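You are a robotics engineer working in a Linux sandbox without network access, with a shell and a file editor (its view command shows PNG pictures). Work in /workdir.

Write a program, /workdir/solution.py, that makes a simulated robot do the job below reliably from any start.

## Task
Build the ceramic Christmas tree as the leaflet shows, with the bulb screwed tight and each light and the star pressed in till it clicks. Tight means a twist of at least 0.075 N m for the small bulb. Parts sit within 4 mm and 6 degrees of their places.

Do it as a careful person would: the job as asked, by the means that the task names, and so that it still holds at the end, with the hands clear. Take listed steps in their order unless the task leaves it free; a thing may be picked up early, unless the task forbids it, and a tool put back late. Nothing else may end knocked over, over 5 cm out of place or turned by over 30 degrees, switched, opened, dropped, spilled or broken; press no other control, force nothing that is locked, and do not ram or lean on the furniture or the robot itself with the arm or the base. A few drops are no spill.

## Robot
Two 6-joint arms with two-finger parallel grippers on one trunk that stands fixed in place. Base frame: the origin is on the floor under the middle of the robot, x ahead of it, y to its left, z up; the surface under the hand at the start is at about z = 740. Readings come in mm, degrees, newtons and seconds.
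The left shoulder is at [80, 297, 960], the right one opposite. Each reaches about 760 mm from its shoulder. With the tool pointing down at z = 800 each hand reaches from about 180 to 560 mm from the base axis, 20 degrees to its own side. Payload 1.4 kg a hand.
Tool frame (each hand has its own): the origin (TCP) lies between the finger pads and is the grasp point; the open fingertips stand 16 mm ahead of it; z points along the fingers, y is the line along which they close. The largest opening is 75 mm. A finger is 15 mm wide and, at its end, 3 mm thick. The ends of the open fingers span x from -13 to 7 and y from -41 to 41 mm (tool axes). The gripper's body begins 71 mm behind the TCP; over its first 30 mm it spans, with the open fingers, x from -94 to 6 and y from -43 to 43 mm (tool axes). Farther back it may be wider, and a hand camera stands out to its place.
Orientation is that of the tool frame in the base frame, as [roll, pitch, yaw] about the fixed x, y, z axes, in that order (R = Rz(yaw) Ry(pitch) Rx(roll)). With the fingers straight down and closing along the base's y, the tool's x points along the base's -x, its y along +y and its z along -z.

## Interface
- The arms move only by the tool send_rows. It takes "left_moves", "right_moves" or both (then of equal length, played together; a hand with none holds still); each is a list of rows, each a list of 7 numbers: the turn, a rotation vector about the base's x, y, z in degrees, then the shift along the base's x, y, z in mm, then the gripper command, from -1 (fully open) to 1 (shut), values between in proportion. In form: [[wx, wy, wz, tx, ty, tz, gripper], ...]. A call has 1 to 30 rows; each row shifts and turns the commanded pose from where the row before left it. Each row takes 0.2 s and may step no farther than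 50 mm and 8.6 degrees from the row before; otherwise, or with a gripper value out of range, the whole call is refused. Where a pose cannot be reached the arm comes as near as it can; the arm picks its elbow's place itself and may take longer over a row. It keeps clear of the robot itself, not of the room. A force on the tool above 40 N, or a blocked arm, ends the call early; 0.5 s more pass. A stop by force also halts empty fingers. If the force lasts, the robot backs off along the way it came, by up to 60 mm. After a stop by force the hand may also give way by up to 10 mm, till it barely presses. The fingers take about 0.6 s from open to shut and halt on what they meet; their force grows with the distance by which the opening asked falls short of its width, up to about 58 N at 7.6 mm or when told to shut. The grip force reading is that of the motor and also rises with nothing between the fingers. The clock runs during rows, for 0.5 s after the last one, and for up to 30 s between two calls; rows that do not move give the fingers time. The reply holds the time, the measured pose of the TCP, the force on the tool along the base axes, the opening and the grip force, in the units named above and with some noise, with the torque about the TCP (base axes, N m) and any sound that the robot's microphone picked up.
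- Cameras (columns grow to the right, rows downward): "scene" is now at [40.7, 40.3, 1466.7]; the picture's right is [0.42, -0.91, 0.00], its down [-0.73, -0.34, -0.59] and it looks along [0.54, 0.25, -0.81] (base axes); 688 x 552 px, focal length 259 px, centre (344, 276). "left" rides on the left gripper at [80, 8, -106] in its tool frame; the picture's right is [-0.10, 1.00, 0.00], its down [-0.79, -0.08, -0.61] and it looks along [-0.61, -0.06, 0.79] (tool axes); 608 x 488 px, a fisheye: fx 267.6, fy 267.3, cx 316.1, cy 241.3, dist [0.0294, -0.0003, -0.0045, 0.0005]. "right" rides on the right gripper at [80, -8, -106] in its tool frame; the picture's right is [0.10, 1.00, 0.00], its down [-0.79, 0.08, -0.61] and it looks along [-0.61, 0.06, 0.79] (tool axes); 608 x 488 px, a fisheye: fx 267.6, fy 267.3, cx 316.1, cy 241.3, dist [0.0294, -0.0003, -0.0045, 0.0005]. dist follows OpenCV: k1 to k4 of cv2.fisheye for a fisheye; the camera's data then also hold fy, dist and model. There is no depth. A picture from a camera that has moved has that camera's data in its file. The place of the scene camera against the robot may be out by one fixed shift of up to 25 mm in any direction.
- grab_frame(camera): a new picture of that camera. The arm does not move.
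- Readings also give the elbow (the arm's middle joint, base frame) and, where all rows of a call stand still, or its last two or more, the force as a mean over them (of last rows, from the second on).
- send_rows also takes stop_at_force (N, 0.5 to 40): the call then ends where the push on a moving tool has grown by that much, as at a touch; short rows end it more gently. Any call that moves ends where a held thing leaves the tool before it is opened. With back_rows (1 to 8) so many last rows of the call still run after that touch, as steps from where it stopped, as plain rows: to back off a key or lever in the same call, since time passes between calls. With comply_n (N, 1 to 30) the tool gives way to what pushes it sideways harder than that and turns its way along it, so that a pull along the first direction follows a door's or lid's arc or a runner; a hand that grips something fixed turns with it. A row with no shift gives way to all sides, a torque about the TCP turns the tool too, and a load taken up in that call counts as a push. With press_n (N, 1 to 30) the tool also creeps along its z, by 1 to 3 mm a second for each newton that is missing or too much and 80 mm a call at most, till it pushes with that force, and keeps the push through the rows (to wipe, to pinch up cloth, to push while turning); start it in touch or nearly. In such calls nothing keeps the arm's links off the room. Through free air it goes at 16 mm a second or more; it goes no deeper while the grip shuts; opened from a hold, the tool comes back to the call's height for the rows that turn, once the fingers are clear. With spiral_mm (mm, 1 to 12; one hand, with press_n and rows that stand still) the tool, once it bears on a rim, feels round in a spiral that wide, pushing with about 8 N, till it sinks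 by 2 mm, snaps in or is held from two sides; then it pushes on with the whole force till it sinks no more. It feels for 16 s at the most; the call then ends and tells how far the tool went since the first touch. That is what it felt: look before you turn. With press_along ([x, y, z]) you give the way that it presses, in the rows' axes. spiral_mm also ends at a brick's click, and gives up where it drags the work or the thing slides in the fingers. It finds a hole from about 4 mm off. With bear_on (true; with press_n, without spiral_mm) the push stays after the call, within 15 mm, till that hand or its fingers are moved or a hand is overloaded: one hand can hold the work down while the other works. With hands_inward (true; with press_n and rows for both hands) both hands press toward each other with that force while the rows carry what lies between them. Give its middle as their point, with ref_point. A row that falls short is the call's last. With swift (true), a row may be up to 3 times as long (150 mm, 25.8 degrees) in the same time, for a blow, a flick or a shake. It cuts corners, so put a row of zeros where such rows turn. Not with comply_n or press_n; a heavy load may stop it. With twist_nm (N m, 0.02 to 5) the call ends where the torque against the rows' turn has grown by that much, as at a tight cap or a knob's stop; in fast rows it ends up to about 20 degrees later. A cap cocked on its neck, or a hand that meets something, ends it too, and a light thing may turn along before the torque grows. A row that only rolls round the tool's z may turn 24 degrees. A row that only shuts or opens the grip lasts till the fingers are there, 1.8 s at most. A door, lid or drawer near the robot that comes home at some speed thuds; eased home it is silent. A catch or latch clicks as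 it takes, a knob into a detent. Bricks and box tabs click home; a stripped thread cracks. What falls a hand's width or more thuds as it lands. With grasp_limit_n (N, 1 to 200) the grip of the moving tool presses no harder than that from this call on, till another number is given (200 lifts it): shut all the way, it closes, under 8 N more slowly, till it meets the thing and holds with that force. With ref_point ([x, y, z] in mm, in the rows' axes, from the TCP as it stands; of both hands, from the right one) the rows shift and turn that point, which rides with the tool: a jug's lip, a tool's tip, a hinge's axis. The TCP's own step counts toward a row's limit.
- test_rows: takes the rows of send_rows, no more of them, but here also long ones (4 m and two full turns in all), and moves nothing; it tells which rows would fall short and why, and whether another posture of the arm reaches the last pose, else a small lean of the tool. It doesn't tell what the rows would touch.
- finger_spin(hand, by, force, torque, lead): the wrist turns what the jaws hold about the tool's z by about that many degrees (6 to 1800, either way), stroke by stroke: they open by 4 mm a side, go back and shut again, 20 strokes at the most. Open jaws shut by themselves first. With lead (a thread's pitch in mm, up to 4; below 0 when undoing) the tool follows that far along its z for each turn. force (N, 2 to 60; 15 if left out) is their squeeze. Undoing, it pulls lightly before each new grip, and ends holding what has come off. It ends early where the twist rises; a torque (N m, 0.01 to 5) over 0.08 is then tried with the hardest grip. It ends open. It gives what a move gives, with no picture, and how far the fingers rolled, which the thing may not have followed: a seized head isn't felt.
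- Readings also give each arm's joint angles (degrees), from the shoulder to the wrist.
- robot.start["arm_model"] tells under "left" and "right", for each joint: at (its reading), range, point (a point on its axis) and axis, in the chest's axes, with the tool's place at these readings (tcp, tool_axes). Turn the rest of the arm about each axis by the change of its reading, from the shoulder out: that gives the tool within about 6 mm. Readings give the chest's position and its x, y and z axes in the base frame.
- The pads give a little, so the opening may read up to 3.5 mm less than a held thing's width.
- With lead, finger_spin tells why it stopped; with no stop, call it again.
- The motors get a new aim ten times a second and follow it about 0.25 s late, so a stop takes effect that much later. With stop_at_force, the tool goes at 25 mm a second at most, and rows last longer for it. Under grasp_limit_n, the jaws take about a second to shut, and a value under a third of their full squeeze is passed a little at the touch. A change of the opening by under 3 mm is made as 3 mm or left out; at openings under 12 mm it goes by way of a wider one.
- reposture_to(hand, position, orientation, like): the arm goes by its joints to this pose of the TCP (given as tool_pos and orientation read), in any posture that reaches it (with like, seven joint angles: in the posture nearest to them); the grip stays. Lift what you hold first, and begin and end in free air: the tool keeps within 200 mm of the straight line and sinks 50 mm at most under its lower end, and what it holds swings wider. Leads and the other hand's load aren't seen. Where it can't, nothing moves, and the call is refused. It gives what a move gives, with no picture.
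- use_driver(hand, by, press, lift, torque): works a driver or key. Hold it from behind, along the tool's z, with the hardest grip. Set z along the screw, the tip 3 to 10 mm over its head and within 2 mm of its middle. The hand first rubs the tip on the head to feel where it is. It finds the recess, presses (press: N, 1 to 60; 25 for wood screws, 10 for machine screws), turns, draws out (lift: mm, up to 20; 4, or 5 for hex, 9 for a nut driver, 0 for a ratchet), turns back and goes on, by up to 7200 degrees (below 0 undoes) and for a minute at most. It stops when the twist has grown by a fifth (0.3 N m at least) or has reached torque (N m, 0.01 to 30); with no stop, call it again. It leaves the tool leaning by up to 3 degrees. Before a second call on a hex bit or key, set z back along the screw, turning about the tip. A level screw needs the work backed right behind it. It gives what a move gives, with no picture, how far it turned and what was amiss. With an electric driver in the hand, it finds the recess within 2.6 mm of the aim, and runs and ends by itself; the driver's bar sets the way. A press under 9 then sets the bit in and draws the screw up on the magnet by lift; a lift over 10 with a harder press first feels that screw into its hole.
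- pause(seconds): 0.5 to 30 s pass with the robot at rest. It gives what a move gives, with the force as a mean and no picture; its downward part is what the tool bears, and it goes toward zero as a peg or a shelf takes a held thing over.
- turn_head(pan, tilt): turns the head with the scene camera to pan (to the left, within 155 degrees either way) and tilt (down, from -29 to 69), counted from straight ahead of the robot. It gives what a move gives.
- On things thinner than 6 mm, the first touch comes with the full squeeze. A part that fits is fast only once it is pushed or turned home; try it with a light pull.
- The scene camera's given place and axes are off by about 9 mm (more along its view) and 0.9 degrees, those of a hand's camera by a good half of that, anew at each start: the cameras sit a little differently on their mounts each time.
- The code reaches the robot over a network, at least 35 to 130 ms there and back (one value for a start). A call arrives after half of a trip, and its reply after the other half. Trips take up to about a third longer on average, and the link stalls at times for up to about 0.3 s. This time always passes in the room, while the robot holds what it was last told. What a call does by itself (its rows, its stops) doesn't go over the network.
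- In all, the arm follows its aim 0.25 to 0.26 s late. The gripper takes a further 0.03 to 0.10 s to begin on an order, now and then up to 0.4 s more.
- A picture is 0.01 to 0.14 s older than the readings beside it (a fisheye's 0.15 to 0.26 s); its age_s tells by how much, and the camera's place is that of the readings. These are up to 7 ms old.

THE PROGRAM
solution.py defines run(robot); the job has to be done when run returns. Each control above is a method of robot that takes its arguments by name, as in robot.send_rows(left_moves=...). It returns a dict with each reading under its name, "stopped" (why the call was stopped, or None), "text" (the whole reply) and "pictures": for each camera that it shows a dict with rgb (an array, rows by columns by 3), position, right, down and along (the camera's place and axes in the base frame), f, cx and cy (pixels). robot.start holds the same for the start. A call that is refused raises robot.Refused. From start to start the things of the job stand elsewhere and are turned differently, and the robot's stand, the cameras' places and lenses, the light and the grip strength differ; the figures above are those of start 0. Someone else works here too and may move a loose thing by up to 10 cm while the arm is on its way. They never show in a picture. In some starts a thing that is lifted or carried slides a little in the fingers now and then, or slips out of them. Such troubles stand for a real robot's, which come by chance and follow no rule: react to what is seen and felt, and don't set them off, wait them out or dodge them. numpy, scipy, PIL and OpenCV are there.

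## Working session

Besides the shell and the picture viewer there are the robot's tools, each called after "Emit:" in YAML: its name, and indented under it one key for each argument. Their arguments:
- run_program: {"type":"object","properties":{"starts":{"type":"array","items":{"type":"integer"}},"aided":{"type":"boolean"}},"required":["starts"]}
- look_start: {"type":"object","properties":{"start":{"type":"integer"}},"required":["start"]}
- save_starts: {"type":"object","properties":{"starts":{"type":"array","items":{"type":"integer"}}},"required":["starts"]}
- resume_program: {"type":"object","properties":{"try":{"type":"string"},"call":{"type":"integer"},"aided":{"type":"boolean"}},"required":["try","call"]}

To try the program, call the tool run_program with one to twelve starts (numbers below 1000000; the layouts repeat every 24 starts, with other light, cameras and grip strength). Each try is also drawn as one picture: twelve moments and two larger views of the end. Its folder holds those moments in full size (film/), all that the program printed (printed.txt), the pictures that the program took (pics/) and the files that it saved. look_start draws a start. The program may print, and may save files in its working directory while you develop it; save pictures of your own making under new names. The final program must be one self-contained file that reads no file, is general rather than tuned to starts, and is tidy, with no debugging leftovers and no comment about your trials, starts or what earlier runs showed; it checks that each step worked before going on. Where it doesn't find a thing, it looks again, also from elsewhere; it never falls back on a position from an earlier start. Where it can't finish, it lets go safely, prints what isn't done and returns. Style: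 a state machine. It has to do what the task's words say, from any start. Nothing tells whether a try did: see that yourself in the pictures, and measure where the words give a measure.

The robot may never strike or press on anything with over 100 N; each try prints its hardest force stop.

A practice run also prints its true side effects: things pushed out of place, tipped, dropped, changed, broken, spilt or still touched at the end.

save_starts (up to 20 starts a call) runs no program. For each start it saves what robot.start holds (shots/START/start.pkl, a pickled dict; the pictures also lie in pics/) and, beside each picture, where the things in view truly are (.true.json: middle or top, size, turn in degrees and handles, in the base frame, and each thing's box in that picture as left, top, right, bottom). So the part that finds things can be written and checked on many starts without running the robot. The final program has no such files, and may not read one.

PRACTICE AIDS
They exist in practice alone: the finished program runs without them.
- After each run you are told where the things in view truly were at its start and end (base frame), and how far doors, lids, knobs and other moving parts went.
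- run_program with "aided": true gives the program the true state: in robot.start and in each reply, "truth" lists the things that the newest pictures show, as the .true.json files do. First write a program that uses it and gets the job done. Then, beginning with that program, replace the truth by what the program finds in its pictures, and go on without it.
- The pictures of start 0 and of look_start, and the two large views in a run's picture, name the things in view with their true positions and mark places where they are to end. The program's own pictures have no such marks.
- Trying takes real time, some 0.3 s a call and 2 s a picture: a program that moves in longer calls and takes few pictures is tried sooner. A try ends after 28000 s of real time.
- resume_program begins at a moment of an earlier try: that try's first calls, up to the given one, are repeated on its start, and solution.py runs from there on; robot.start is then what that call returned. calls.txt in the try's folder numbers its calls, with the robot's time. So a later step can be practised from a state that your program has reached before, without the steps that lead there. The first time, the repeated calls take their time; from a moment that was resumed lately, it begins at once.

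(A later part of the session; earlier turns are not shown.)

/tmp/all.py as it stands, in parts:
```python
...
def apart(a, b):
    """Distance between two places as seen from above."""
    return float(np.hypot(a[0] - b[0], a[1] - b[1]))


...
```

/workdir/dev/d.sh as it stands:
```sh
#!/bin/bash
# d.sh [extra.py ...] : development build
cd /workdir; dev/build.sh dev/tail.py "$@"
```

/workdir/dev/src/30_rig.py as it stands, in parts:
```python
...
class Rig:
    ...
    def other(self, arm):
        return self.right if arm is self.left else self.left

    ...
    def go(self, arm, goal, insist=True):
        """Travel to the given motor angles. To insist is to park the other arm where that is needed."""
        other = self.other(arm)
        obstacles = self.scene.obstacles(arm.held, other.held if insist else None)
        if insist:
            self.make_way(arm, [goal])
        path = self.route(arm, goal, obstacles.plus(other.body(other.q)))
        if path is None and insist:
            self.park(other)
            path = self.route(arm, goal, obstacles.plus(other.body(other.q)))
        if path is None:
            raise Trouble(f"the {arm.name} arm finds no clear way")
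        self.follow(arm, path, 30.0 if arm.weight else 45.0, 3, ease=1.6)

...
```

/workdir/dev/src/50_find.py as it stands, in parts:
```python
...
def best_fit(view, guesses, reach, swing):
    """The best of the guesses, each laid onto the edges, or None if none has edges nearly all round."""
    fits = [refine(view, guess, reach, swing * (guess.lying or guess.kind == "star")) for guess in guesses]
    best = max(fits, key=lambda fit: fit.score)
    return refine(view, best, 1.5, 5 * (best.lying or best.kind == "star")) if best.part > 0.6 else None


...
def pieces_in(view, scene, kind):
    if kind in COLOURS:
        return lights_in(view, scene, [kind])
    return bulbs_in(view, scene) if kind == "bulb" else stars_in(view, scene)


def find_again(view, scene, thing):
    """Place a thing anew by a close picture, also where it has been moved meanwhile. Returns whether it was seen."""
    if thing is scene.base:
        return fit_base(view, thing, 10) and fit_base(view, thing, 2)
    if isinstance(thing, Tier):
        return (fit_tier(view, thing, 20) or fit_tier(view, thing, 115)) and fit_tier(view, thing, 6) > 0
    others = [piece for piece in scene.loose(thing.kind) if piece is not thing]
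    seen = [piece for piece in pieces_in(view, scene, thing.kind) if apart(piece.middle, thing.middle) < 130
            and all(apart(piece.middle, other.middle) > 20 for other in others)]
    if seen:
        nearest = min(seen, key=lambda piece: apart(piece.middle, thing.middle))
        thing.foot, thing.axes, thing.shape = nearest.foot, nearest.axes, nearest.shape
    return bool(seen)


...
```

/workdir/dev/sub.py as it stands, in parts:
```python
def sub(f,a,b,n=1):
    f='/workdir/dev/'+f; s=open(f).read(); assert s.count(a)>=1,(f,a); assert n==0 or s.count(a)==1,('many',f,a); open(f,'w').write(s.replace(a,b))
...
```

```bash
cd /workdir/dev/src; cat 58_hands.py 60_builder.py
```

```text
# ---------------------------------------------------------------- handling

# What the two cameras aim at: the colour and shape for the setting hand's camera, then for the watching one.
SOCKET_MARKS = (("white", SOCKET), ("dark", SOCKET_HOLE))
BRASS_MARKS = (("gold", lathe([(-3, 10.8), (0, 10.8)])), ("gold", lathe([(-12, 10.8), (0, 10.8)])))
STEM_MARKS = (("green", lathe([(-14, 8.0), (0, 8.0)])),) * 2


class Hands:
    """Taking, putting, turning and pressing things, each with its check."""

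    def __init__(self, rig, scene):
        self.rig, self.scene, self.left, self.right = rig, scene, rig.left, rig.right

    def take(self, thing, grasp):
        """Look at a thing from just above it, come down and shut the fingers on it."""
        rig, arm, yaw = self.rig, grasp.arm, grasp.yaw
        pose = thing.grasp(yaw, grasp.pitch, grasp.slide)
        rig.make_way(arm, rig.track(arm, [pose], arm.home))
        if arm.gap < max(grasp.gap, 50) - 3:
            rig.jaws(arm, max(grasp.gap, 50))
        rig.hover(arm, pose, RISE)
        was = copy.copy(thing)
        if not find_again(rig.look(arm), self.scene, thing):
            raise Trouble(f"the {thing.name} is not where it was")
        if isinstance(thing, Piece):
            turned = wrap(thing.yaw - was.yaw, 360 if thing.lying else 180)
            if abs(turned) > 15 or thing.lying != was.lying:
                raise Moved(f"the {thing.name} lies otherwise")
            yaw += turned
        if apart(thing.middle, was.middle) > 12:
            raise Moved(f"the {thing.name} lies elsewhere")
        if arm.gap > grasp.gap + 3:
            rig.jaws(arm, grasp.gap)
        rig.descend(arm, *thing.grasp(yaw, grasp.pitch, grasp.slide), 30, 10, free=isinstance(thing, Tier))
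        hold = holding(thing, grasp._replace(yaw=yaw))
        endwise = isinstance(thing, Piece) and hold.yaw % 180 == 90
        rig.jaws(arm, 0, 15 if endwise else 30 if thing.kind == "bulb" else 200)
        if not (2.0 < arm.gap < grasp.gap - 4 if endwise or grasp.slide else -5 < arm.gap - 2 * thing.radius < 3):
            raise Trouble(f"the {thing.name} is not well in the fingers")
        arm.take_up(thing, hold)

    @staticmethod
    def check_grip(arm):
        if arm.gap < 2.0:
            raise Trouble(f"the {arm.held.name} has left the fingers")

    def lift(self, arm, by=RISE):
        arm.weight = arm.held.weight
        self.rig.shift(arm, by * UP)
        self.check_grip(arm)

    def release(self, arm, gap, back=0.0):
        """Take any push off, open the fingers and draw them away."""
        arm.push = arm.push or (arm.weight and (0.0, PAD, arm.pose()[1]))
        self.rig.ease(arm)
        self.rig.jaws(arm, gap)
        arm.let_go()
        self.rig.shift(arm, 30 * UP - back * arm.pose()[1][:, 2], 15)

    def lay(self, arm, laid):
        """Lay the held piece down."""
        piece, pose = arm.held, laying(laid, arm.hold)
        self.rig.hover(arm, pose, RISE)
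        self.check_grip(arm)
        self.rig.descend(arm, *pose, 30, 10, free=False)
        piece.foot, piece.axes, piece.shape = laid.foot, laid.axes, laid.shape
        self.release(arm, max(arm.hold.gap, 24))

    def move(self, piece, grasp, laid):
        self.take(piece, grasp)
        self.lift(grasp.arm)
        self.lay(grasp.arm, laid)

    def stand(self, foot, yaw, rise):
        """Set the held tier or base on a place. Returns how much higher than expected it has come to rest."""
        rig, arm, tier = self.rig, self.left, self.left.held
        pose = arm.holding_upright(foot, yaw)
        rig.hover(arm, pose, rise)
        self.check_grip(arm)
        rig.descend(arm, pose[0] + 18 * UP, pose[1], rise - 18, 10)
        rig.descend(arm, *arm.holding_upright(foot, yaw), 18, 5, free=False)
        arm.weight = 0.0
        rig.press(arm, 1, PAD, pose[1])
        rig.press(arm, 3, PAD, pose[1])
        tier.foot, tier.axes = np.array(foot), turn([0, 0, bearing(arm.pose()[1] @ arm.held_axes[:, 0])])
        rig.ease(arm)
        return arm.where(arm.held_at)[2] - foot[2]

    def swing(self, tier, socket, station):
        """Take a stacked tier by its collar and turn it till a socket points to the station."""
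        rig, arm = self.rig, self.left

        def due():
            return wrap(station - tier.yaw - 360 * socket / tier.count)

        yaw = station + 90 - np.clip(due(), -40, 90) * (due() > 0) - np.clip(due(), -95, 0)
        self.take(tier, Grasp(arm, yaw, HOLDING_PITCH, min(75, 2 * tier.radius + 35)))
        by, middle = np.clip(due(), -100, 50), tier.middle
        poses = [tier.grasp(yaw + by * share, HOLDING_PITCH) for share in np.linspace(0, 1, 3 + int(abs(by) / 10))]
        angles = rig.track(arm, [(position + 2 * UP, rotation) for position, rotation in poses], arm.q)
        rig.make_way(arm, angles[::2])
        if abs(by) > 1:
            arm.weight = tier.weight
            rig.follow(arm, angles, 20, 2, 1.5)
            arm.weight = 0.0
            tier.axes = turn([0, 0, bearing(arm.pose()[1] @ arm.held_axes[:, 0])])
        return poses[-1][1]

    def offset(self, mouth, marks):
        """From the end of the piece in the right hand to the mouth below it, as both cameras see it."""
        arm, piece = self.right, self.right.held
        views = self.rig.look(arm), self.rig.look(self.left)
        end, axes = arm.where(arm.held_at), arm.pose()[1] @ arm.held_axes
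        ends = [sight(view, piece.end_colour, piece.end, end, 10, axes) for view in views]
        mouths = [sight(view, colour, shape, mouth, 10) for view, (colour, shape) in zip(views, marks)]
        if min(part for _, part in ends + mouths) < 0.45:
            raise Trouble(f"the {piece.name} and its place are not seen well enough")
        end, mouth = (crossing(views[0], a[0], views[1], b[0]) for a, b in (ends, mouths))
        return mouth - end, mouth

    def insert(self, mouth, yaw, marks, depth):
        """Bring the piece in the right hand exactly over a mouth and sink it in. Returns the tool's rotation."""
        rig, arm, piece = self.rig, self.right, self.right.held
        goal = mouth + 11 * UP
        rig.hover(arm, arm.holding_upright(goal, yaw), 15, insist=False)
        self.check_grip(arm)
        for attempt in range(7):
            pose = arm.holding_upright(goal, yaw)
            rig.descend(arm, *pose, 14)
            miss, mouth = self.offset(mouth, marks)
            if attempt and np.hypot(*miss[:2]) < 0.4 + 0.05 * attempt and -9 < miss[2] < -1:
                break
            goal = arm.where(arm.held_at) + miss + 5 * UP
        else:
            raise Trouble(f"the {piece.name} does not come to rest over its place")
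        rig.clicked = False
        rig.sink(arm, depth - miss[2])
        return pose[1]

    def click(self, rotation):
        """Press the piece in the right hand home, ever harder till it is heard to click."""
        for force in (3, 5, 8, 11, 14, 17, 20, 23, 26):
            self.rig.press(self.right, force, self.right.held_at, rotation)
            if self.rig.clicked:
                return
        raise Trouble(f"the {self.right.held.name} does not click")

    def watch(self, mouth, station):
        """Bring the left camera to where it sees a mouth from the side."""
        rig, arm = self.rig, self.left
        rig.jaws(arm, 15)
        rotation = attitude(station + 90, 35)
        rig.hover(arm, (mouth - 105 * rotation[:, 2], rotation), 0)


# ---------------------------------------------------------------- the job

class Builder:
    """The job as a state machine: each state does one step, checks it and names the next state."""

    def __init__(self, robot):
        self.scene = Scene()
        self.rig = Rig(robot, self.scene)
        self.left, self.right = self.rig.arms
        self.hands, self.planner = Hands(self.rig, self.scene), Planner(self.scene, self.left, self.right)
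        self.site, self.station, self.surveys, self.troubles = None, None, 0, []
        self.ready = self.tight = False

    def step(self, state):
        """Run one state. Trouble leads to recovery, and too much of it to giving up."""
        try:
            following = getattr(self, state)()
        except Trouble as trouble:
            print(f"{state}: {trouble}")
            self.troubles.append(state)
            if state == "give_up":
                return None
            if len(self.troubles) > 10:
                return "give_up"
            return "choose" if isinstance(trouble, Moved) else "recover"
        if state in ("set_bulb", "stack", "light", "star"):
            self.troubles = []
        return following

    @property
    def tier(self):
        """The topmost tier of the tree so far, or the base."""
        return [self.scene.base, *[tier for tier in self.scene.tiers if tier.stacked]][-1]

    def fitted(self, kind):
        return any(piece.kind == kind for piece in self.scene.fitted)

    def calibrate(self):
        """Let each camera see the board's holes from many sides, to learn how arm and camera truly stand."""
        rig, views, middle = self.rig, [], {}
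        for arm in rig.arms:
            arm.calibration = np.zeros(17)
            rig.jaws(arm, 75)
            rig.park(arm)
        for arm in rig.arms:
            for guess in ([450, 0], [450, -120], [450, 120], [330, 0], [560, 0]):
                view = rig.view(arm, [*guess, BOARD_TOP], (340, 300), pitches=(20, 35, 45))
                middle[arm] = rough_board(view) if view else None
                if middle[arm] is not None:
                    break
            else:
                raise Trouble("the board is not to be seen")
            for q in viewpoints(arm, middle[arm], 9):
                rig.go(arm, q)
                views.append(rig.look(arm))
            rig.park(arm)
        calibration = Calibration(rig.arms, views, middle)
        overview = self.overview()
        self.scene.board = calibration.board
        views += overview
        calibration.use_lights(views, gather([light for view in views for light in lights_in(view, self.scene)]))
        self.scene.board = calibration.board
        take_stock(self.scene, overview)
        return "choose"

    def overview(self):
        """Pictures of the whole table, each time from other places."""
        rig, views = self.rig, []
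        shift = np.array([(0, 0), (-40, 70), (40, -70), (-70, -40)][self.surveys % 4])
        self.surveys += 1
        for arm, row in ((self.right, (-250, 0)), (self.left, (230, 480, 700))):
            views += [rig.view(arm, [*(shift + (350, y)), TABLE], (330, 290, 400), pitches=(10, 20, 30)) for y in row]
            views += [rig.view(arm, [*(shift + (620, y)), TABLE], (330, 360), pitches=(25, 35, 45)) for y in row[::-1]]
            rig.park(arm)
        return [view for view in views if view]

    def survey(self):
        take_stock(self.scene, self.overview())
        return "choose"

    def choose(self):
        """The next step of the leaflet."""
        tier = self.tier
        if tier.foot is None:
            raise Trouble("the base is not to be seen")
        if tier is self.scene.base:
            if not self.ready or apart(self.site, tier.foot) > 12:
                return "plan"
            if not self.tight:
                return "tighten" if self.fitted("bulb") else "set_bulb"
        if len(tier.filled) < tier.count:
            return "light"
        if tier is not self.scene.tiers[-1]:
            return "stack"
        return "inspect" if self.fitted("star") else "star"

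    def plan(self):
        """Settle where the tree is to stand, and from which side the pieces go in."""
        choice = self.planner.site()
        if choice is None:
            raise Trouble("there is no place for the tree that both arms reach")
        self.site, self.station, self.ready = *choice, False
        return "clear"

    def clear(self):
        """Lay aside the pieces that are in the base's way, or that the tree would make hard to get at."""
        scene, planner = self.scene, self.planner
        tree = [tier.at(self.site, 3) for tier in scene.tiers]
        for piece in scene.loose("bulb", *COLOURS):
            obstacles = scene.obstacles(piece).plus(things=tree[:("bulb", *COLOURS).index(piece.kind)])
            if piece in planner.in_the_way(self.site) or not (
                    planner.for_setting(piece, obstacles) or any(planner.for_moving(piece, obstacles, easy=True))):
                detour = planner.detour(piece, tree)
                if detour:
                    self.hands.move(piece, *detour)
        self.ready = apart(self.site, scene.base.foot) < 8
        return "choose" if self.ready else "shift"

    def shift(self):
        """Bring the base to where both arms can work on it."""
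        hands, base = self.hands, self.scene.base
        carry = self.planner.for_carrying(base, self.site, bearing(self.site - self.left.foot))
        if carry is None or self.planner.in_the_way(self.site):
            raise Trouble("the base cannot be brought nearer")
        hands.take(base, carry[0])
        hands.lift(self.left, 25)
        hands.stand(self.site, carry[1], 25)
        hands.release(self.left, 75)
        for piece in self.scene.fitted:
            piece.foot[:2] = base.foot[:2]
        return "clear"

    def fetch(self, kind):
        """Get a piece of a kind into the right hand, so that it can be set in; by way of a better place if need be."""
        planner, pieces = self.planner, self.scene.loose(kind)
        if not pieces:
            raise Trouble(f"no loose {NAMES[kind]} is to be seen")
        for _ in range(2):
            for piece in pieces:
                grasp = planner.for_setting(piece, self.scene.obstacles(piece))
                if grasp:
                    self.hands.take(piece, grasp)
                    self.hands.lift(self.right)
                    return piece
            for piece in pieces:
                detour = planner.detour(piece)
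                if detour:
                    self.hands.move(piece, *detour)
                    break
        raise Trouble(f"no {NAMES[kind]} lies so that it can be taken")

    def fix(self, piece, mouth):
        """Note that a piece now stands in the tree."""
        piece.foot, piece.axes = mouth - PEG_LENGTH * UP, turn([0, 0, self.station])
        self.scene.pieces.remove(piece)
        self.scene.fitted.append(piece)

    def set_bulb(self):
        """Stand the bulb in its socket."""
        hands, base = self.hands, self.scene.base
        bulb = self.fetch("bulb")
        hands.watch(base.foot + base.height * UP, self.station)
        if not find_again(self.rig.look(self.left), self.scene, base):
            raise Trouble("the base is not where it was")
        mouth = base.foot + base.height * UP
        rotation = hands.insert(mouth, self.station + 180, BRASS_MARKS, 3)
        for force in (2, 3):
            self.rig.press(self.right, force, self.right.held_at, rotation)
        self.fix(bulb, mouth + 8 * UP)
        hands.release(self.right, 40, 40)
        return "tighten"

    def tighten(self):
        """Screw the bulb in from above, till the twist stops the wrist three times in a row."""
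        rig, arm, base = self.rig, self.left, self.scene.base
        rotation = attitude(bearing(base.foot - arm.foot))
        rig.make_way(arm, rig.track(arm, [(base.foot + 80 * UP, rotation)], arm.home))
        rig.jaws(arm, 50)
        rig.hover(arm, (base.foot + 80 * UP, rotation), 40)
        if not find_again(rig.look(arm), self.scene, base):
            raise Trouble("the base is not where it was")
        rig.descend(arm, base.foot + 80 * UP, rotation, 35)
        if not 16 < rig.jaws(arm, 0, 15) < 25:
            self.scene.fitted.clear()
            raise Trouble("the bulb does not stand in its socket")
        stops = 0
        for _ in range(8):
            reply = rig.call("finger_spin", hand=arm.name, by=720, force=15, torque=0.1 + 0.01 * stops, lead=2)
            stops = stops + 1 if "twist" in (reply["stopped"] or "") else 0
            if stops == 3:
                break
        arm.aim = arm.q.copy()
        rig.jaws(arm, 50)
        rig.shift(arm, 45 * UP)
        rig.reset(arm)
        if stops < 3:
            raise Trouble("the bulb does not come tight")
        self.tight = True
        return "choose"

    def stack(self):
        """Set the next tier on the tree."""
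        rig, hands, arm, below = self.rig, self.hands, self.left, self.tier
        tier = next(tier for tier in self.scene.tiers if not tier.stacked)
        if tier.foot is None:
            raise Trouble(f"the {tier.name} is not to be seen")
        carry = self.planner.for_carrying(tier, np.r_[below.foot[:2], tier.seat], self.station + 110)
        if carry is None:
            raise Trouble(f"the {tier.name} cannot be reached")
        grasp, yaw = carry
        rig.jaws(arm, 75)
        rig.hover(arm, tier.at(below.foot).grasp(yaw, grasp.pitch), 15)
        if not find_again(rig.look(arm), self.scene, below):
            raise Trouble(f"the {below.name} is not where it was")
        hands.take(tier, grasp)
        hands.lift(arm)
        high = hands.stand(below.foot + (tier.seat - below.level) * UP, yaw, 75)
        if high > 6:
            raise Trouble(f"the {tier.name} does not go down on its seat")
        tier.stacked = True
        hands.release(arm, 75)
        return "choose"

    def light(self):
        """The left hand turns the next socket to the station and holds the tier down, the right presses a light in."""
        rig, hands, tier = self.rig, self.hands, self.tier
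        light = self.fetch(tier.colour)
        socket = min(set(range(tier.count)) - set(tier.filled),
                     key=lambda k: (tier.yaw + 360 * k / tier.count - self.station + 25) % 360)
        rotation = hands.swing(tier, socket, self.station)
        for force in (7, 14, 20):
            rig.press(self.left, force, PAD, rotation)
        mouth = tier.foot + tier.axes @ tier.mouths()[socket]
        hands.click(hands.insert(mouth, self.station + 180, SOCKET_MARKS, 5))
        tier.filled.append(socket)
        self.scene.pieces.remove(light)
        hands.release(self.right, 26, 25)
        hands.release(self.left, min(75, 2 * tier.radius + 35))
        return "choose"

    def star(self):
        """Press the star into the top, its plane along the line of the sockets."""
        hands, tier = self.hands, self.tier
        star = self.fetch("star")
        mouth = tier.foot + tier.height * UP
        hands.watch(mouth, self.station)
        hands.click(hands.insert(mouth, self.station + 180, STEM_MARKS, 5))
        self.fix(star, mouth)
        hands.release(self.right, 30, 30)
        return "choose"

    def inspect(self):
        for arm in self.rig.arms:
            self.rig.park(arm)
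        print("The tree is built.")

    def recover(self):
        raise RuntimeError("recover")

    def give_up(self):
        print("gave up")


def run(robot):
    builder, state = Builder(robot), "calibrate"
    while state:
        state = builder.step(state)
```

```bash
cd /workdir; cat dev/tail.py dev/resume.py dev/lib.py dev/sub.py dev/mont.py
```

```text
import pickle, time, traceback, base64
np.set_printoptions(precision=1,suppress=True,linewidth=170)
class Counter:
    def __init__(s,robot,n): s.r=robot; s.n=n; s.Refused=robot.Refused; s.start=robot.start; s.last=robot.start
    def __getattr__(s,k):
        f=getattr(s.r,k)
        def g(**a):
            s.n+=1; r=f(**a); s.last=r
            if r.get('truth'): TRUTH[:]=r['truth'] if isinstance(r['truth'],list) else r['truth'].get('things',[])
            t=[l for l in r['text'].split('\n') if not l.startswith(('left_','right_','chest','head','time_s','left joints','right joints','stopped in','stops so far','taken'))]
            if t: say('   TEXT',' | '.join(t)[:260])
            return r
        return g
TRUTH=[]; VIEWS=[]; LINES=[]; BOX={}
def say(*a,loud=False):
    line='%4d '%BOX['c'].n+' '.join(str(np.round(x,1)) if isinstance(x,(float,np.floating)) else str(x) for x in a); LINES.append(line)
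    if loud: builtins.print(line)
_look=Rig.look
def look(s,arm):
    v=_look(s,arm); VIEWS.append(dict(n=BOX['c'].n+1,arm=arm.name,bent=v.bent,cal=arm.calibration.copy(),gains=arm.gains,truth=list(TRUTH),state=BOX.get('state'))); return v
Rig.look=look
def freeze(b):
    r=b.rig.robot; b.rig.robot=None; s=pickle.dumps(b); b.rig.robot=r; return s
def run(robot):
    state='calibrate'; BOX['c']=c=Counter(robot,RESUME[0] if 'RESUME' in globals() else 0); t0=time.time(); STATES={}
    if 'RESUME' in globals():
        import io
        class U(pickle.Unpickler):
            def find_class(s,m,n): return globals()[n] if n in('Builder','Rig','Arm','Scene','Tier','Piece','Grasp','View','Obstacles','Hands','Planner') else super().find_class(m,n)
        b=U(io.BytesIO(base64.b64decode(RESUME[2]))).load(); b.rig.robot=c; state=RESUME[1]
    else: b=Builder(c)
    BOX['b']=b
    try:
        while state:
            BOX['state']=state
            try: STATES[c.n]=(state,freeze(b))
            except Exception as e: say('freeze',e)
            say('==',state,'t',c.last.get('time_s'),'real',round(time.time()-t0))
            if 'STOP' in globals() and STOP(b,state): break
            state=b.step(state) if hasattr(b,'step') else getattr(b,state)()
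    except Exception: say(traceback.format_exc()[-1200:],loud=True)
    finally:
        STATES['end']=(state,freeze(b)); say('end',state,'real',round(time.time()-t0),loud=True)
        pickle.dump(dict(views=VIEWS,states=STATES),open('log.pkl','wb')); open('log.txt','w').write('\n'.join(LINES)+'\n')
View.__getstate__=lambda s:{k:v for k,v in s.__dict__.items() if k!='rgb'}
def trace(cls,name,fmt):
    f=getattr(cls,name)
    def g(*a,**k):
        r=f(*a,**k); say('  '+name,fmt(r,*a,**k)); return r
    setattr(cls,name,g)
def near_truth(word,at,n=1):
    c=sorted([t for t in TRUTH if word in t['name']],key=lambda t:np.linalg.norm(np.array(t['centre'])-at))[:n]
    return [(t['centre'],t['yaw'],t['tilt'],t['foot_top_z']) for t in c]
trace(Rig,'jaws',lambda r,s,a,g,*x:'%s %g -> %.1f F %s'%(a.name[0],g,r,a.force))
trace(Rig,'descend',lambda r,s,a,p,R,*x,**k:'%s at %s err %s F %s'%(a.name[0],p,a.pose()[0]-p,a.force))
trace(Rig,'press',lambda r,s,a,f,p,*x:'%s %g at %s F %s'%(a.name[0],f,a.where(p),a.force))
trace(Rig,'sink',lambda r,s,a,d,*x:'%s %.1f at %s F %s'%(a.name[0],d,a.where(a.held_at),a.force))
trace(Rig,'reset',lambda r,s,a:'%s %s'%(a.name[0],a.aim-a.q))
trace(Hands,'stand',lambda r,s,f,*x:'%s high %.1f'%(f,r))
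_sight=sight
def sight(v,c,sh,o,*a):
    r=_sight(v,c,sh,o,*a); BOX.setdefault('s',[]).append('%s %s %.2f'%(c[0],r[0]-o,r[1])); return r
def _off(r,s,m,k):
    t=' | '.join(BOX.pop('s')); return 'miss %s mouth %s  %s'%(r[0].round(2),r[1],t)
trace(Hands,'offset',_off)
_fa=find_again
def find_again(v,sc,t):
    a,y=t.middle,t.yaw; r=_fa(v,sc,t); say('  again',t.name,r,t.middle,'d',t.middle-a,'yaw',t.yaw,round(t.yaw-y,1),near_truth(t.name.split()[0],t.middle)); return r
_take=Hands.take
def take(s,t,g): say(' take',t.name,t.middle,g.arm.name,round(g.yaw),g.pitch,g.gap); return _take(s,t,g)
Hands.take=take
import builtins
def print(*a): builtins.print(*a); LINES.append('!!!! '+' '.join(map(str,a)))
for _c in (Builder,Rig,Arm,Scene,Tier,Piece,View,Obstacles,Hands,Planner,Grasp):
    import sys,types
    _m=sys.modules.setdefault('sol',types.ModuleType('sol')); setattr(_m,_c.__name__,_c); _c.__module__='sol'
# resume.py run call [stop-expression] : dev build that resumes at the last state boundary at or before call
import sys,glob,pickle,base64,subprocess
d=sorted(glob.glob(f'/workdir/runs/{sys.argv[1]}*'),key=len)[0]; S=pickle.load(open(d+'/log.pkl','rb'))['states']
n=max(k for k in S if k!='end' and k<=int(sys.argv[2]))
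open('/tmp/res.py','w').write(f'RESUME=({n},{S[n][0]!r},{base64.b64encode(S[n][1])!r})\n'+(f'def STOP(b,state): return {sys.argv[3]}\n' if len(sys.argv)>3 else ''))
subprocess.run(['/workdir/dev/d.sh','/tmp/res.py']); print(d,n,S[n][0])
import glob,pickle,json,os,sys
exec(compile(''.join(open(f).read() for f in sorted(glob.glob('/workdir/dev/src/*.py'))),'/tmp/all.py','exec'))
open('/tmp/all.py','w').write(''.join(open(f).read() for f in sorted(glob.glob('/workdir/dev/src/*.py'))))
np.set_printoptions(precision=2,suppress=True,linewidth=170)
CAL0={'left':[-0.22,0.84,-0.24,-3.9,-0.55,-0.45,0.97,0.64,0.39,-0.63,-0.07,-0.81,-16.36,1.22,0.88,0.07,-1.37],'right':[0.41,0.12,0.08,-1.53,1.58,-1.09,2.38,-1.28,-10.33,-0.41,-0.26,1.34,-7.46,2.03,-1.23,0.03,-1.17]}
def start(i): return pickle.load(open(f'/workdir/shots/{i}/start.pkl','rb'))
def picture(f):
    d=json.load(open(f[:-4]+'.json')); d['rgb']=cv2.imread(f)[...,::-1].copy(); return d
def arm0(name,st=0,cal=None):
    A=Arm(name,start(st)); A.calibration=np.array((cal or CAL0)[name]); return A
def views(run,cal=None,st=0):
    """View for every hand picture of an XRig run, with its log entry"""
    log=[e for e in pickle.load(open(f'/workdir/runs/{run}/log.pkl','rb')) if 'pic' in e]
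    fs=[f for f in sorted(glob.glob(f'/workdir/runs/{run}/pics/*.png')) if not os.path.basename(f).startswith('000')]
    fs=fs[len(fs)-len(log):]; out={}; A={n:arm0(n,st,cal) for n in('left','right')}
    for f,e in zip(fs,log):
        if e['pic']=='scene': continue
        a=A[e['pic']]; k=int(e['pic']=='right'); a.q=e['q'][k]; a.drift=e['drift'][k]
        v=View(picture(f),a); v.e=e; v.f=f; out[os.path.basename(f)[:-4]]=v
    return out
def loose_view(f,a):
    p=picture(f); Rt=picture_axes(p)@a.lens_axes.T; at=np.array(p['position'])-Rt@a.lens_at
    a.q=a.inverse(at,Rt,a.home)[0]; a.drift=np.zeros(6); v=View(p,a); v.f=f; return v
def loose_views(run,cal=None,st=0):
    A={n:arm0(n,st,cal) for n in('left','right')}
    for n in A: View(start(st)['pictures'][n],A[n])
    return {os.path.basename(f)[:-4]:loose_view(f,A[f[:-4].split('_')[-1]]) for f in sorted(glob.glob(f'/workdir/runs/{run}/pics/*.png')) if 'scene' not in f}
import types,io
_m=sys.modules.setdefault('sol',types.ModuleType('sol'))
for _c in (Builder,Rig,Arm,Scene,Tier,Piece,View,Obstacles,Hands,Planner,Grasp): setattr(_m,_c.__name__,_c); _c.__module__='sol'
def load(run):
    d=sorted(glob.glob(f'/workdir/runs/{run}*'),key=len)[0]; L=pickle.load(open(d+'/log.pkl','rb')); b=pickle.loads(L['states']['end'][1])
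    fs=[f for f in sorted(glob.glob(d+'/pics/*.png'),key=lambda f:int(os.path.basename(f).split('_')[0])) if 'scene' not in f and not os.path.basename(f).startswith('000')]
    fs=fs[len(fs)-len(L['views']):]
    class Lazy:
        def __len__(s): return len(fs)
        def __getitem__(s,i):
            if isinstance(i,slice): return [s[k] for k in range(len(fs))[i]]
            e=L['views'][i]; a=getattr(b,e['arm']); v=View(picture(fs[i]),a); v.bent=e['bent']; v.place(); v.e=e; v.f=fs[i]; v.n=e['n']; return v
        def at(s,n): return s[[e['n'] for e in L['views']].index(n)]
        entries=L['views']
    return b,Lazy(),L['states']
def truth(st):
    T=[]
    for f in glob.glob(f'/workdir/shots/{st%24}/pics/*.true.json'):
        d=json.load(open(f))
        for t in (d['things'] if isinstance(d,dict) else d):
            if not any(t['centre']==u['centre'] for u in T): T.append(t)
    return T
def bgr(im): return np.ascontiguousarray(im[...,::-1].clip(0,255).astype(np.uint8))
def sub(f,a,b,n=1):
    f='/workdir/dev/'+f; s=open(f).read(); assert s.count(a)>=1,(f,a); assert n==0 or s.count(a)==1,('many',f,a); open(f,'w').write(s.replace(a,b))
def cut(f,a,b,new):
    f='/workdir/dev/'+f; s=open(f).read(); i=s.index(a); j=s.index(b,i) if b else len(s); open(f,'w').write(s[:i]+new+s[j:])
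import sys,cv2,numpy as np
# usage: mont.py out cols scale rot(0/1) [crop=x0,y0,x1,y1] files...
out,cols,sc,rot=sys.argv[1],int(sys.argv[2]),float(sys.argv[3]),int(sys.argv[4]); fs=sys.argv[5:]
crop=None
if fs[0].startswith('crop='): crop=[int(v) for v in fs[0][5:].split(',')]; fs=fs[1:]
ims=[]
for f in fs:
    im=cv2.imread(f)
    if crop: im=im[crop[1]:crop[3],crop[0]:crop[2]]
    if rot: im=im[::-1,::-1]
    im=cv2.resize(im,None,fx=sc,fy=sc,interpolation=cv2.INTER_CUBIC if sc>1 else cv2.INTER_AREA)
    cv2.putText(im,f.split('/')[-1][:-4],(4,14),0,0.5,(255,0,255),1); ims.append(im)
h=max(i.shape[0] for i in ims); w=max(i.shape[1] for i in ims)
W=np.zeros((h*((len(ims)+cols-1)//cols),w*cols,3),np.uint8)
for k,i in enumerate(ims): W[k//cols*h:k//cols*h+i.shape[0],k%cols*w:k%cols*w+i.shape[1]]=i
cv2.imwrite(out,W)
```

View /workdir/start0/pics/000_scene.png

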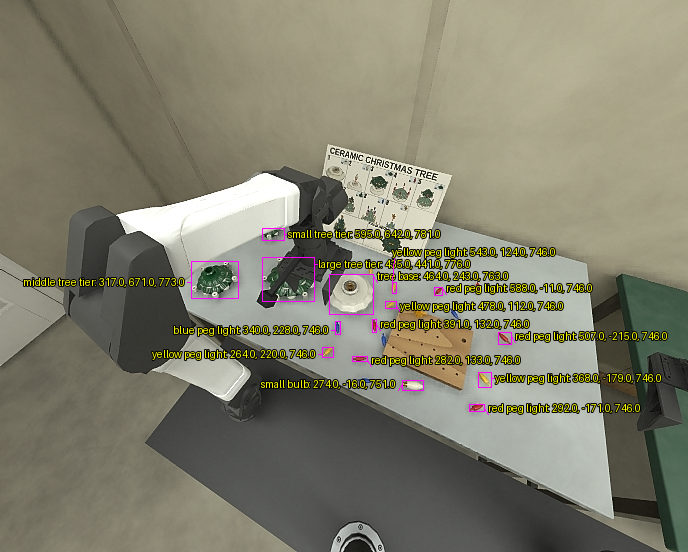

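```bash
cd /workdir; ls runs; ls runs/028*; cat runs/028*start0*/log.txt 2>/dev/null | tail -60
```

```text
002_start1
004_start0
006_start0
006_start24
007_start0
008_start0
009_start0
010_start0
011_start0
012_start0
013_start0
014_start0
015_start0
015_start15
015_start17
015_start2
015_start22
015_start6
016_start0
017_start0
018_start0
019_start0
020_start0
021_start0
022_start0
023_start0
024_start0
025_start0
026_start0
027_start1
027_start15
027_start2
027_start22
028_start0
028_start3
028_start5
runs/028_start0:
calls.txt
film
film.png
pics
printed.txt
solution.py

runs/028_start3:
calls.txt
film
film.png
log.pkl
log.txt
pics
printed.txt
solution.py

runs/028_start5:
calls.txt
film
film.png
pics
printed.txt
solution.py
```

```bash
cd /workdir/dev; cat > t.py <<'E'
from sub import *
sub('src/30_rig.py','30.0 if arm.weight else 45.0, 3, ease=1.6)','30.0 if arm.weight else 45.0, 5, ease=1.8)')
sub('src/50_find.py','''    seen = [piece for piece in pieces_in(view, scene, thing.kind) if apart(piece.middle, thing.middle) < 130
            and all(apart(piece.middle, other.middle) > 20 for other in others)]
''','''    seen = [piece for piece in pieces_in(view, scene, thing.kind) if apart(piece.middle, thing.middle) < 130
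            and all(apart(piece.middle, other.middle) > 20 for other in others)]
    if all(apart(piece.middle, thing.middle) > 12 for piece in seen):
        seen += [piece for piece in [best_fit(view, [thing], 8, 15)] if piece and piece.part > 0.8]
''')
E
python3 t.py; cd ..; dev/d.sh; echo ok
```

```text
ok
```

Emit:
run_program:
  starts: [0,5]
  aided: true

```text
start 0: the program ran to its end; ended at 375 s after 179 calls; force stops 0; side effects: tree bulb is still touched; picture: runs/029_start0/film.png
truly, at the start (base frame, mm): tree base middle [464.0, 243.0, 763.0], turned -87.0 degrees; large tree tier middle [435.0, 441.0, 776.0], turned -180.0 degrees; middle tree tier middle [317.0, 671.0, 773.0], turned 151.0 degrees; small tree tier middle [595.0, 642.0, 781.0], turned -55.0 degrees; small bulb middle [274.0, -16.0, 751.0], turned -138.0 degrees; red peg light middle [292.0, -171.0, 746.0], turned -46.0 degrees; red peg light middle [588.0, -11.0, 746.0], turned -21.0 degrees; red peg light middle [282.0, 133.0, 746.0], turned -61.0 degrees; red peg light middle [391.0, 132.0, 746.0], turned -155.0 degrees; red peg light middle [507.0, -215.0, 746.0], turned 58.0 degrees; yellow peg light middle [264.0, 220.0, 746.0], turned -22.0 degrees; yellow peg light middle [577.0, 218.0, 746.0], turned -156.0 degrees; yellow peg light middle [478.0, 112.0, 746.0], turned 149.0 degrees; yellow peg light middle [368.0, -179.0, 746.0], turned 52.0 degrees; yellow peg light middle [543.0, 124.0, 746.0], turned -164.0 degrees; blue peg light middle [340.0, 228.0, 746.0], turned -150.0 degrees
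truly, at the end (base frame, mm): tree base middle [453.0, 206.0, 763.0], turned -92.0 degrees; large tree tier middle [435.0, 441.0, 776.0], turned -180.0 degrees; middle tree tier middle [317.0, 671.0, 773.0], turned 151.0 degrees; small tree tier middle [595.0, 642.0, 781.0], turned -55.0 degrees; small bulb middle [451.0, 205.0, 822.0], turned -122.0 degrees; red peg light middle [292.0, -171.0, 746.0], turned -46.0 degrees; red peg light middle [282.0, 133.0, 746.0], turned -61.0 degrees; yellow peg light middle [264.0, 220.0, 746.0], turned -22.0 degrees; yellow peg light middle [355.0, -3.0, 765.0], turned -135.0 degrees; yellow peg light middle [354.0, -92.0, 765.0], turned -146.0 degrees; yellow peg light middle [368.0, -179.0, 746.0], turned 52.0 degrees; yellow peg light middle [400.0, 37.0, 765.0], turned 44.0 degrees; blue peg light middle [443.0, -96.0, 765.0], turned -152.0 degrees; blue peg light middle [527.0, -73.0, 746.0], turned -132.0 degrees; blue peg light middle [235.0, 97.0, 746.0], turned -69.0 degrees; star middle [465.0, 26.0, 776.0], turned -90.0 degrees
clear: the red light lies elsewhere
clear: the red light lies otherwise
set_bulb: the bulb and its place are not seen well enough
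 179 Traceback (most recent call last):
  File "solution.py", line 1962, in run
    state=b.step(state) if hasattr(b,'step') else getattr(b,state)()
          ~~~~~~^^^^^^^
  File "solution.py", line 1670, in step
    following = getattr(self, state)()
  File "solution.py", line 1911, in recover
    raise RuntimeError("recover")
RuntimeError: recover

 179 end recover real 508

start 5: the program ran to its end; ended at 272 s after 114 calls; force stops 0; side effects: tree bulb is still touched; picture: runs/029_start5/film.png
truly, at the start (base frame, mm): tree base middle [450.0, 200.0, 763.0], turned -90.0 degrees; large tree tier middle [449.0, 424.0, 776.0], turned -45.0 degrees; middle tree tier middle [353.0, 595.0, 773.0], turned -42.0 degrees; small tree tier middle [667.0, 548.0, 781.0], turned -130.0 degrees; small bulb middle [292.0, -142.0, 751.0], turned 154.0 degrees; red peg light middle [307.0, 187.0, 746.0], turned 140.0 degrees; red peg light middle [251.0, -145.0, 746.0], turned 81.0 degrees; red peg light middle [411.0, 88.0, 746.0], turned -63.0 degrees; red peg light middle [542.0, -142.0, 746.0], turned 157.0 degrees; red peg light middle [323.0, 124.0, 746.0], turned 134.0 degrees; red peg light middle [245.0, 58.0, 746.0], turned -175.0 degrees; yellow peg light middle [473.0, -250.0, 746.0], turned -46.0 degrees; yellow peg light middle [589.0, 129.0, 746.0], turned 8.0 degrees; yellow peg light middle [593.0, -15.0, 746.0], turned -163.0 degrees; yellow peg light middle [255.0, 113.0, 746.0], turned 16.0 degrees; yellow peg light middle [269.0, -47.0, 746.0], turned -10.0 degrees
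truly, at the end (base frame, mm): tree base middle [496.0, 241.0, 763.0], turned -92.0 degrees; large tree tier middle [449.0, 424.0, 776.0], turned -45.0 degrees; middle tree tier middle [353.0, 595.0, 773.0], turned -42.0 degrees; small tree tier middle [667.0, 548.0, 781.0], turned -130.0 degrees; small bulb middle [356.0, -146.0, 815.0], turned -162.0 degrees; red peg light middle [307.0, 187.0, 746.0], turned 140.0 degrees; red peg light middle [251.0, -145.0, 746.0], turned 81.0 degrees; red peg light middle [398.0, -94.0, 765.0], turned -163.0 degrees; red peg light middle [542.0, -142.0, 746.0], turned 157.0 degrees; red peg light middle [323.0, 124.0, 746.0], turned 134.0 degrees; red peg light middle [245.0, 58.0, 746.0], turned -175.0 degrees; yellow peg light middle [473.0, -250.0, 746.0], turned -46.0 degrees; yellow peg light middle [589.0, 129.0, 746.0], turned 8.0 degrees; yellow peg light middle [593.0, -15.0, 746.0], turned -163.0 degrees; yellow peg light middle [255.0, 113.0, 746.0], turned 16.0 degrees; yellow peg light middle [269.0, -47.0, 746.0], turned -10.0 degrees
set_bulb: the base is not where it was
 114 Traceback (most recent call last):
  File "solution.py", line 1962, in run
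    state=b.step(state) if hasattr(b,'step') else getattr(b,state)()
          ~~~~~~^^^^^^^
  File "solution.py", line 1670, in step
    following = getattr(self, state)()
  File "solution.py", line 1911, in recover
    raise RuntimeError("recover")
RuntimeError: recover

 114 end recover real 363
```

```bash
cd /workdir; grep -v "TEXT" runs/029_start0/log.txt | cut -c1-230 | tail -62; grep TEXT runs/029_start0/log.txt | cut -c1-200| awk '{$1="";print}' | sort | uniq -c | sort -rn | head; ls runs/029_start0/pics | tail -5
```

```text
 114   descend l at [409.9  34.8 776.6] err [-2.3  1.1  0.4] F [0.5 1.1 1.6]
 115   jaws l 28.7 -> 28.6 F [ 0.6 -0.4  1.1]
 116  take blue light [354.6 223.2 745.9] left 29 25 28.7
 117   jaws l 50 -> 49.7 F [ 1.4 -0.5 -0.8]
 119   again blue light True [353.6 223.5 745.9] d [-1.   0.2  0. ] yaw -150.8 -0.1 []
 120   jaws l 28.7 -> 28.6 F [ 1.6 -0.5 -0.3]
 121   descend l at [351.6 222.4 757.2] err [-5.2  1.2  0.5] F [-4.4  0.4 11.9]
 122   jaws l 0 -> 10.6 F [-2.3 -0.3  8. ]
 125   descend l at [453.1 -95.6 776.6] err [-0.9  0.1  1.2] F [-0.1 -0.2  0.9]
 126   jaws l 28.7 -> 28.6 F [ 0.  -0.2  0.7]
 127  take blue light [372.5  86.5 745.9] right 23 10 13.0
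 131   again blue light True [372.9  87.2 745.9] d [0.4 0.6 0. ] yaw -157.4 -0.9 []
 132   jaws r 13 -> 13.4 F [1.  0.1 0.4]
 133   descend r at [385.   92.2 757.1] err [-1.   0.1  0.9] F [ 0.2 -0.2  1.4]
 134   jaws r 0 -> 3.6 F [1.4 0.6 0.8]
 137   descend r at [ 446.6 -182.3  758.1] err [-2.   1.5  1. ] F [ 0.5 -1.   1.4]
 138   jaws r 24 -> 24.5 F [-0.3 -0.5  0.5]
 139 == shift t 299.9 real 402
 139  take base [478.3 236.3 782. ] left -9 20 75
 140   jaws l 75 -> 74.9 F [-1.   0.7  0. ]
 142   again base True [477.8 236.  782. ] d [-0.5 -0.3  0. ] yaw 0.0 0.0 [([464.0, 243.0, 763.0], -87.0, 0, [740.0, 787.0])]
 143   descend l at [474.4 236.5 791.4] err [-3.7  0.4  1. ] F [-0.5  0.   7.6]
 144   jaws l 0 -> 52.8 F [-2.5  0.8  6.7]
 147   descend l at [460.  202.  810.3] err [ 0.8 -0.5  0.7] F [ 0.3 -0.6 -6.8]
 148   descend l at [460.  202.  792.3] err [-0.2  0.3  0.4] F [ 0.4 -1.2 -5. ]
 149   press l 1 at [463.1 200.  783.8] F [3.  0.2 0.3]
 150   press l 3 at [463.3 200.1 783.4] F [-0.2  1.  -1.2]
 151   press l 0 at [463.7 200.3 783.8] F [-1.4  0.4 -4.1]
 151   stand [466.3 200.3 740. ] high 0.9
 152   jaws l 75 -> 74.6 F [-1.   0.  -0.1]
 153 == clear t 320.6 real 434
 153 == choose t 320.6 real 434
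 153 == set_bulb t 320.6 real 434
 153  take bulb [285.3 -20.8 751. ] left -74 10 39.0
 155   again bulb True [285.7 -22.2 751. ] d [ 0.3 -1.4  0. ] yaw -68.2 6.0 [([274.0, -16.0, 751.0], -138.0, 94, [736.0, 765.0])]
 156   jaws l 39 -> 38.6 F [-0.5  1.6 -0.3]
 157   descend l at [285.4 -21.5 757.1] err [-0.9  0.6 -0.9] F [-0.4 -0.3  5.5]
 158   jaws l 0 -> 20.6 F [0.2 0.1 7.6]
 161   descend l at [269.5 -59.3 758.1] err [-0.9  0.9 -2.1] F [0.7 0.4 4.7]
 162   jaws l 39 -> 38.4 F [-3.  -1.1  5.9]
 163  take bulb [270. -60. 751.] right -56 -25 39.0
 165   jaws r 50 -> 50.4 F [-1.3 -0.6  0.7]
 168   again bulb True [266.5 -58.6 751. ] d [-3.5  1.4  0. ] yaw -61.1 -4.9 [([258.0, -53.0, 751.0], -125.0, 94, [736.0, 765.0])]
 169   jaws r 39 -> 39.4 F [-0.7 -0.2  0.9]
 170   descend r at [269.8 -64.5 757.2] err [-1.2  0.1  1. ] F [-0.6 -0.6  0.3]
 171   jaws r 0 -> 20.4 F [0.7 0.4 0.4]
 173   jaws l 15 -> 14.6 F [-0.2 -0.2 -0.1]
 175   again base True [466.4 198.9 782. ] d [ 0.1 -1.4  0. ] yaw -5.4 0.0 [([453.0, 206.0, 763.0], -92.0, 0, [740.0, 787.0])]
 177   descend r at [461.5 193.  829.7] err [-2.6 -1.4 -2.1] F [-1.2 -2.2  0.1]
!!!! set_bulb: the bulb and its place are not seen well enough
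 179 == recover t None real 508
 179 Traceback (most recent call last):
  File "solution.py", line 1962, in run
    state=b.step(state) if hasattr(b,'step') else getattr(b,state)()
          ~~~~~~^^^^^^^
  File "solution.py", line 1670, in step
    following = getattr(self, state)()
  File "solution.py", line 1911, in recover
    raise RuntimeError("recover")
RuntimeError: recover

 179 end recover real 508
208_left.png
212_right.json
212_right.png
213_left.json
213_left.png
```

```bash
cd /workdir; grep -v "TEXT" runs/029_start5/log.txt | cut -c1-230 | tail -32;  ls runs/029_start5/pics | tail -5
```

```text
  89   descend l at [348.  -50.  776.5] err [-1.9  1.8  0.1] F [-0.5  0.1  5.6]
  90   jaws l 28.7 -> 28.3 F [ 0.5  0.7 -0.1]
  91  take red light [406.   88.2 745.9] left -62 10 28.7
  92   jaws l 50 -> 50.2 F [ 0.3 -0.1 -0.5]
  94   again red light True [402.5  87.5 745.9] d [-3.5 -0.7  0. ] yaw -62.5 -0.2 [([411.0, 88.0, 746.0], -63.0, 90, [740.0, 752.0])]
  95   jaws l 28.7 -> 28.3 F [-1.1  1.5  0.5]
  96   descend l at [402.1  88.2 757.1] err [-0.7  0.6 -0.4] F [0.1 0.4 1.1]
  97   jaws l 0 -> 10.3 F [-2.3  0.8  2.8]
 100   descend l at [393.5 -94.7 776.5] err [-1.1  2.3 -1.2] F [-0.1 -0.9  4.7]
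 101   jaws l 28.7 -> 28.3 F [-1.7  2.6 -0.3]
 102 == choose t 241.2 real 319
 102 == set_bulb t 241.2 real 319
 102  take bulb [ 348.9 -140.6  769.4] right 119 -35 39.0
 107   again bulb True [ 349.4 -144.6  769.4] d [ 0.5 -4.   0. ] yaw 120.0 1.1 [([357.0, -143.0, 770.0], -174.0, 94, [755.0, 784.0])]
 108   jaws r 39 -> 39.3 F [ 0.1 -0.4  0.7]
 109   descend r at [ 344.8 -136.6  775.1] err [-0.9 -1.6  0.9] F [-0.2 -0.3  1.4]
 110   jaws r 0 -> 20.6 F [-0.7  1.5  2. ]
 112   jaws l 15 -> 15.3 F [-1.  -0.8 -0.6]
 114   again base False [441.2 200.  782. ] d [0. 0. 0.] yaw 0.0 0.0 [([496.0, 241.0, 763.0], -92.0, 0, [740.0, 787.0])]
!!!! set_bulb: the base is not where it was
 114 == recover t None real 363
 114 Traceback (most recent call last):
  File "solution.py", line 1962, in run
    state=b.step(state) if hasattr(b,'step') else getattr(b,state)()
          ~~~~~~^^^^^^^
  File "solution.py", line 1670, in step
    following = getattr(self, state)()
  File "solution.py", line 1911, in recover
    raise RuntimeError("recover")
RuntimeError: recover

 114 end recover real 363
119_left.png
134_right.json
134_right.png
142_left.json
142_left.png
```

```bash
cd /workdir; python3 dev/mont.py /tmp/m.png 2 1.3 1 runs/029_start0/pics/212_right.png runs/029_start0/pics/213_left.png runs/029_start5/pics/142_left.png runs/029_start0/pics/208_left.png
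```

```text
(no output)
```

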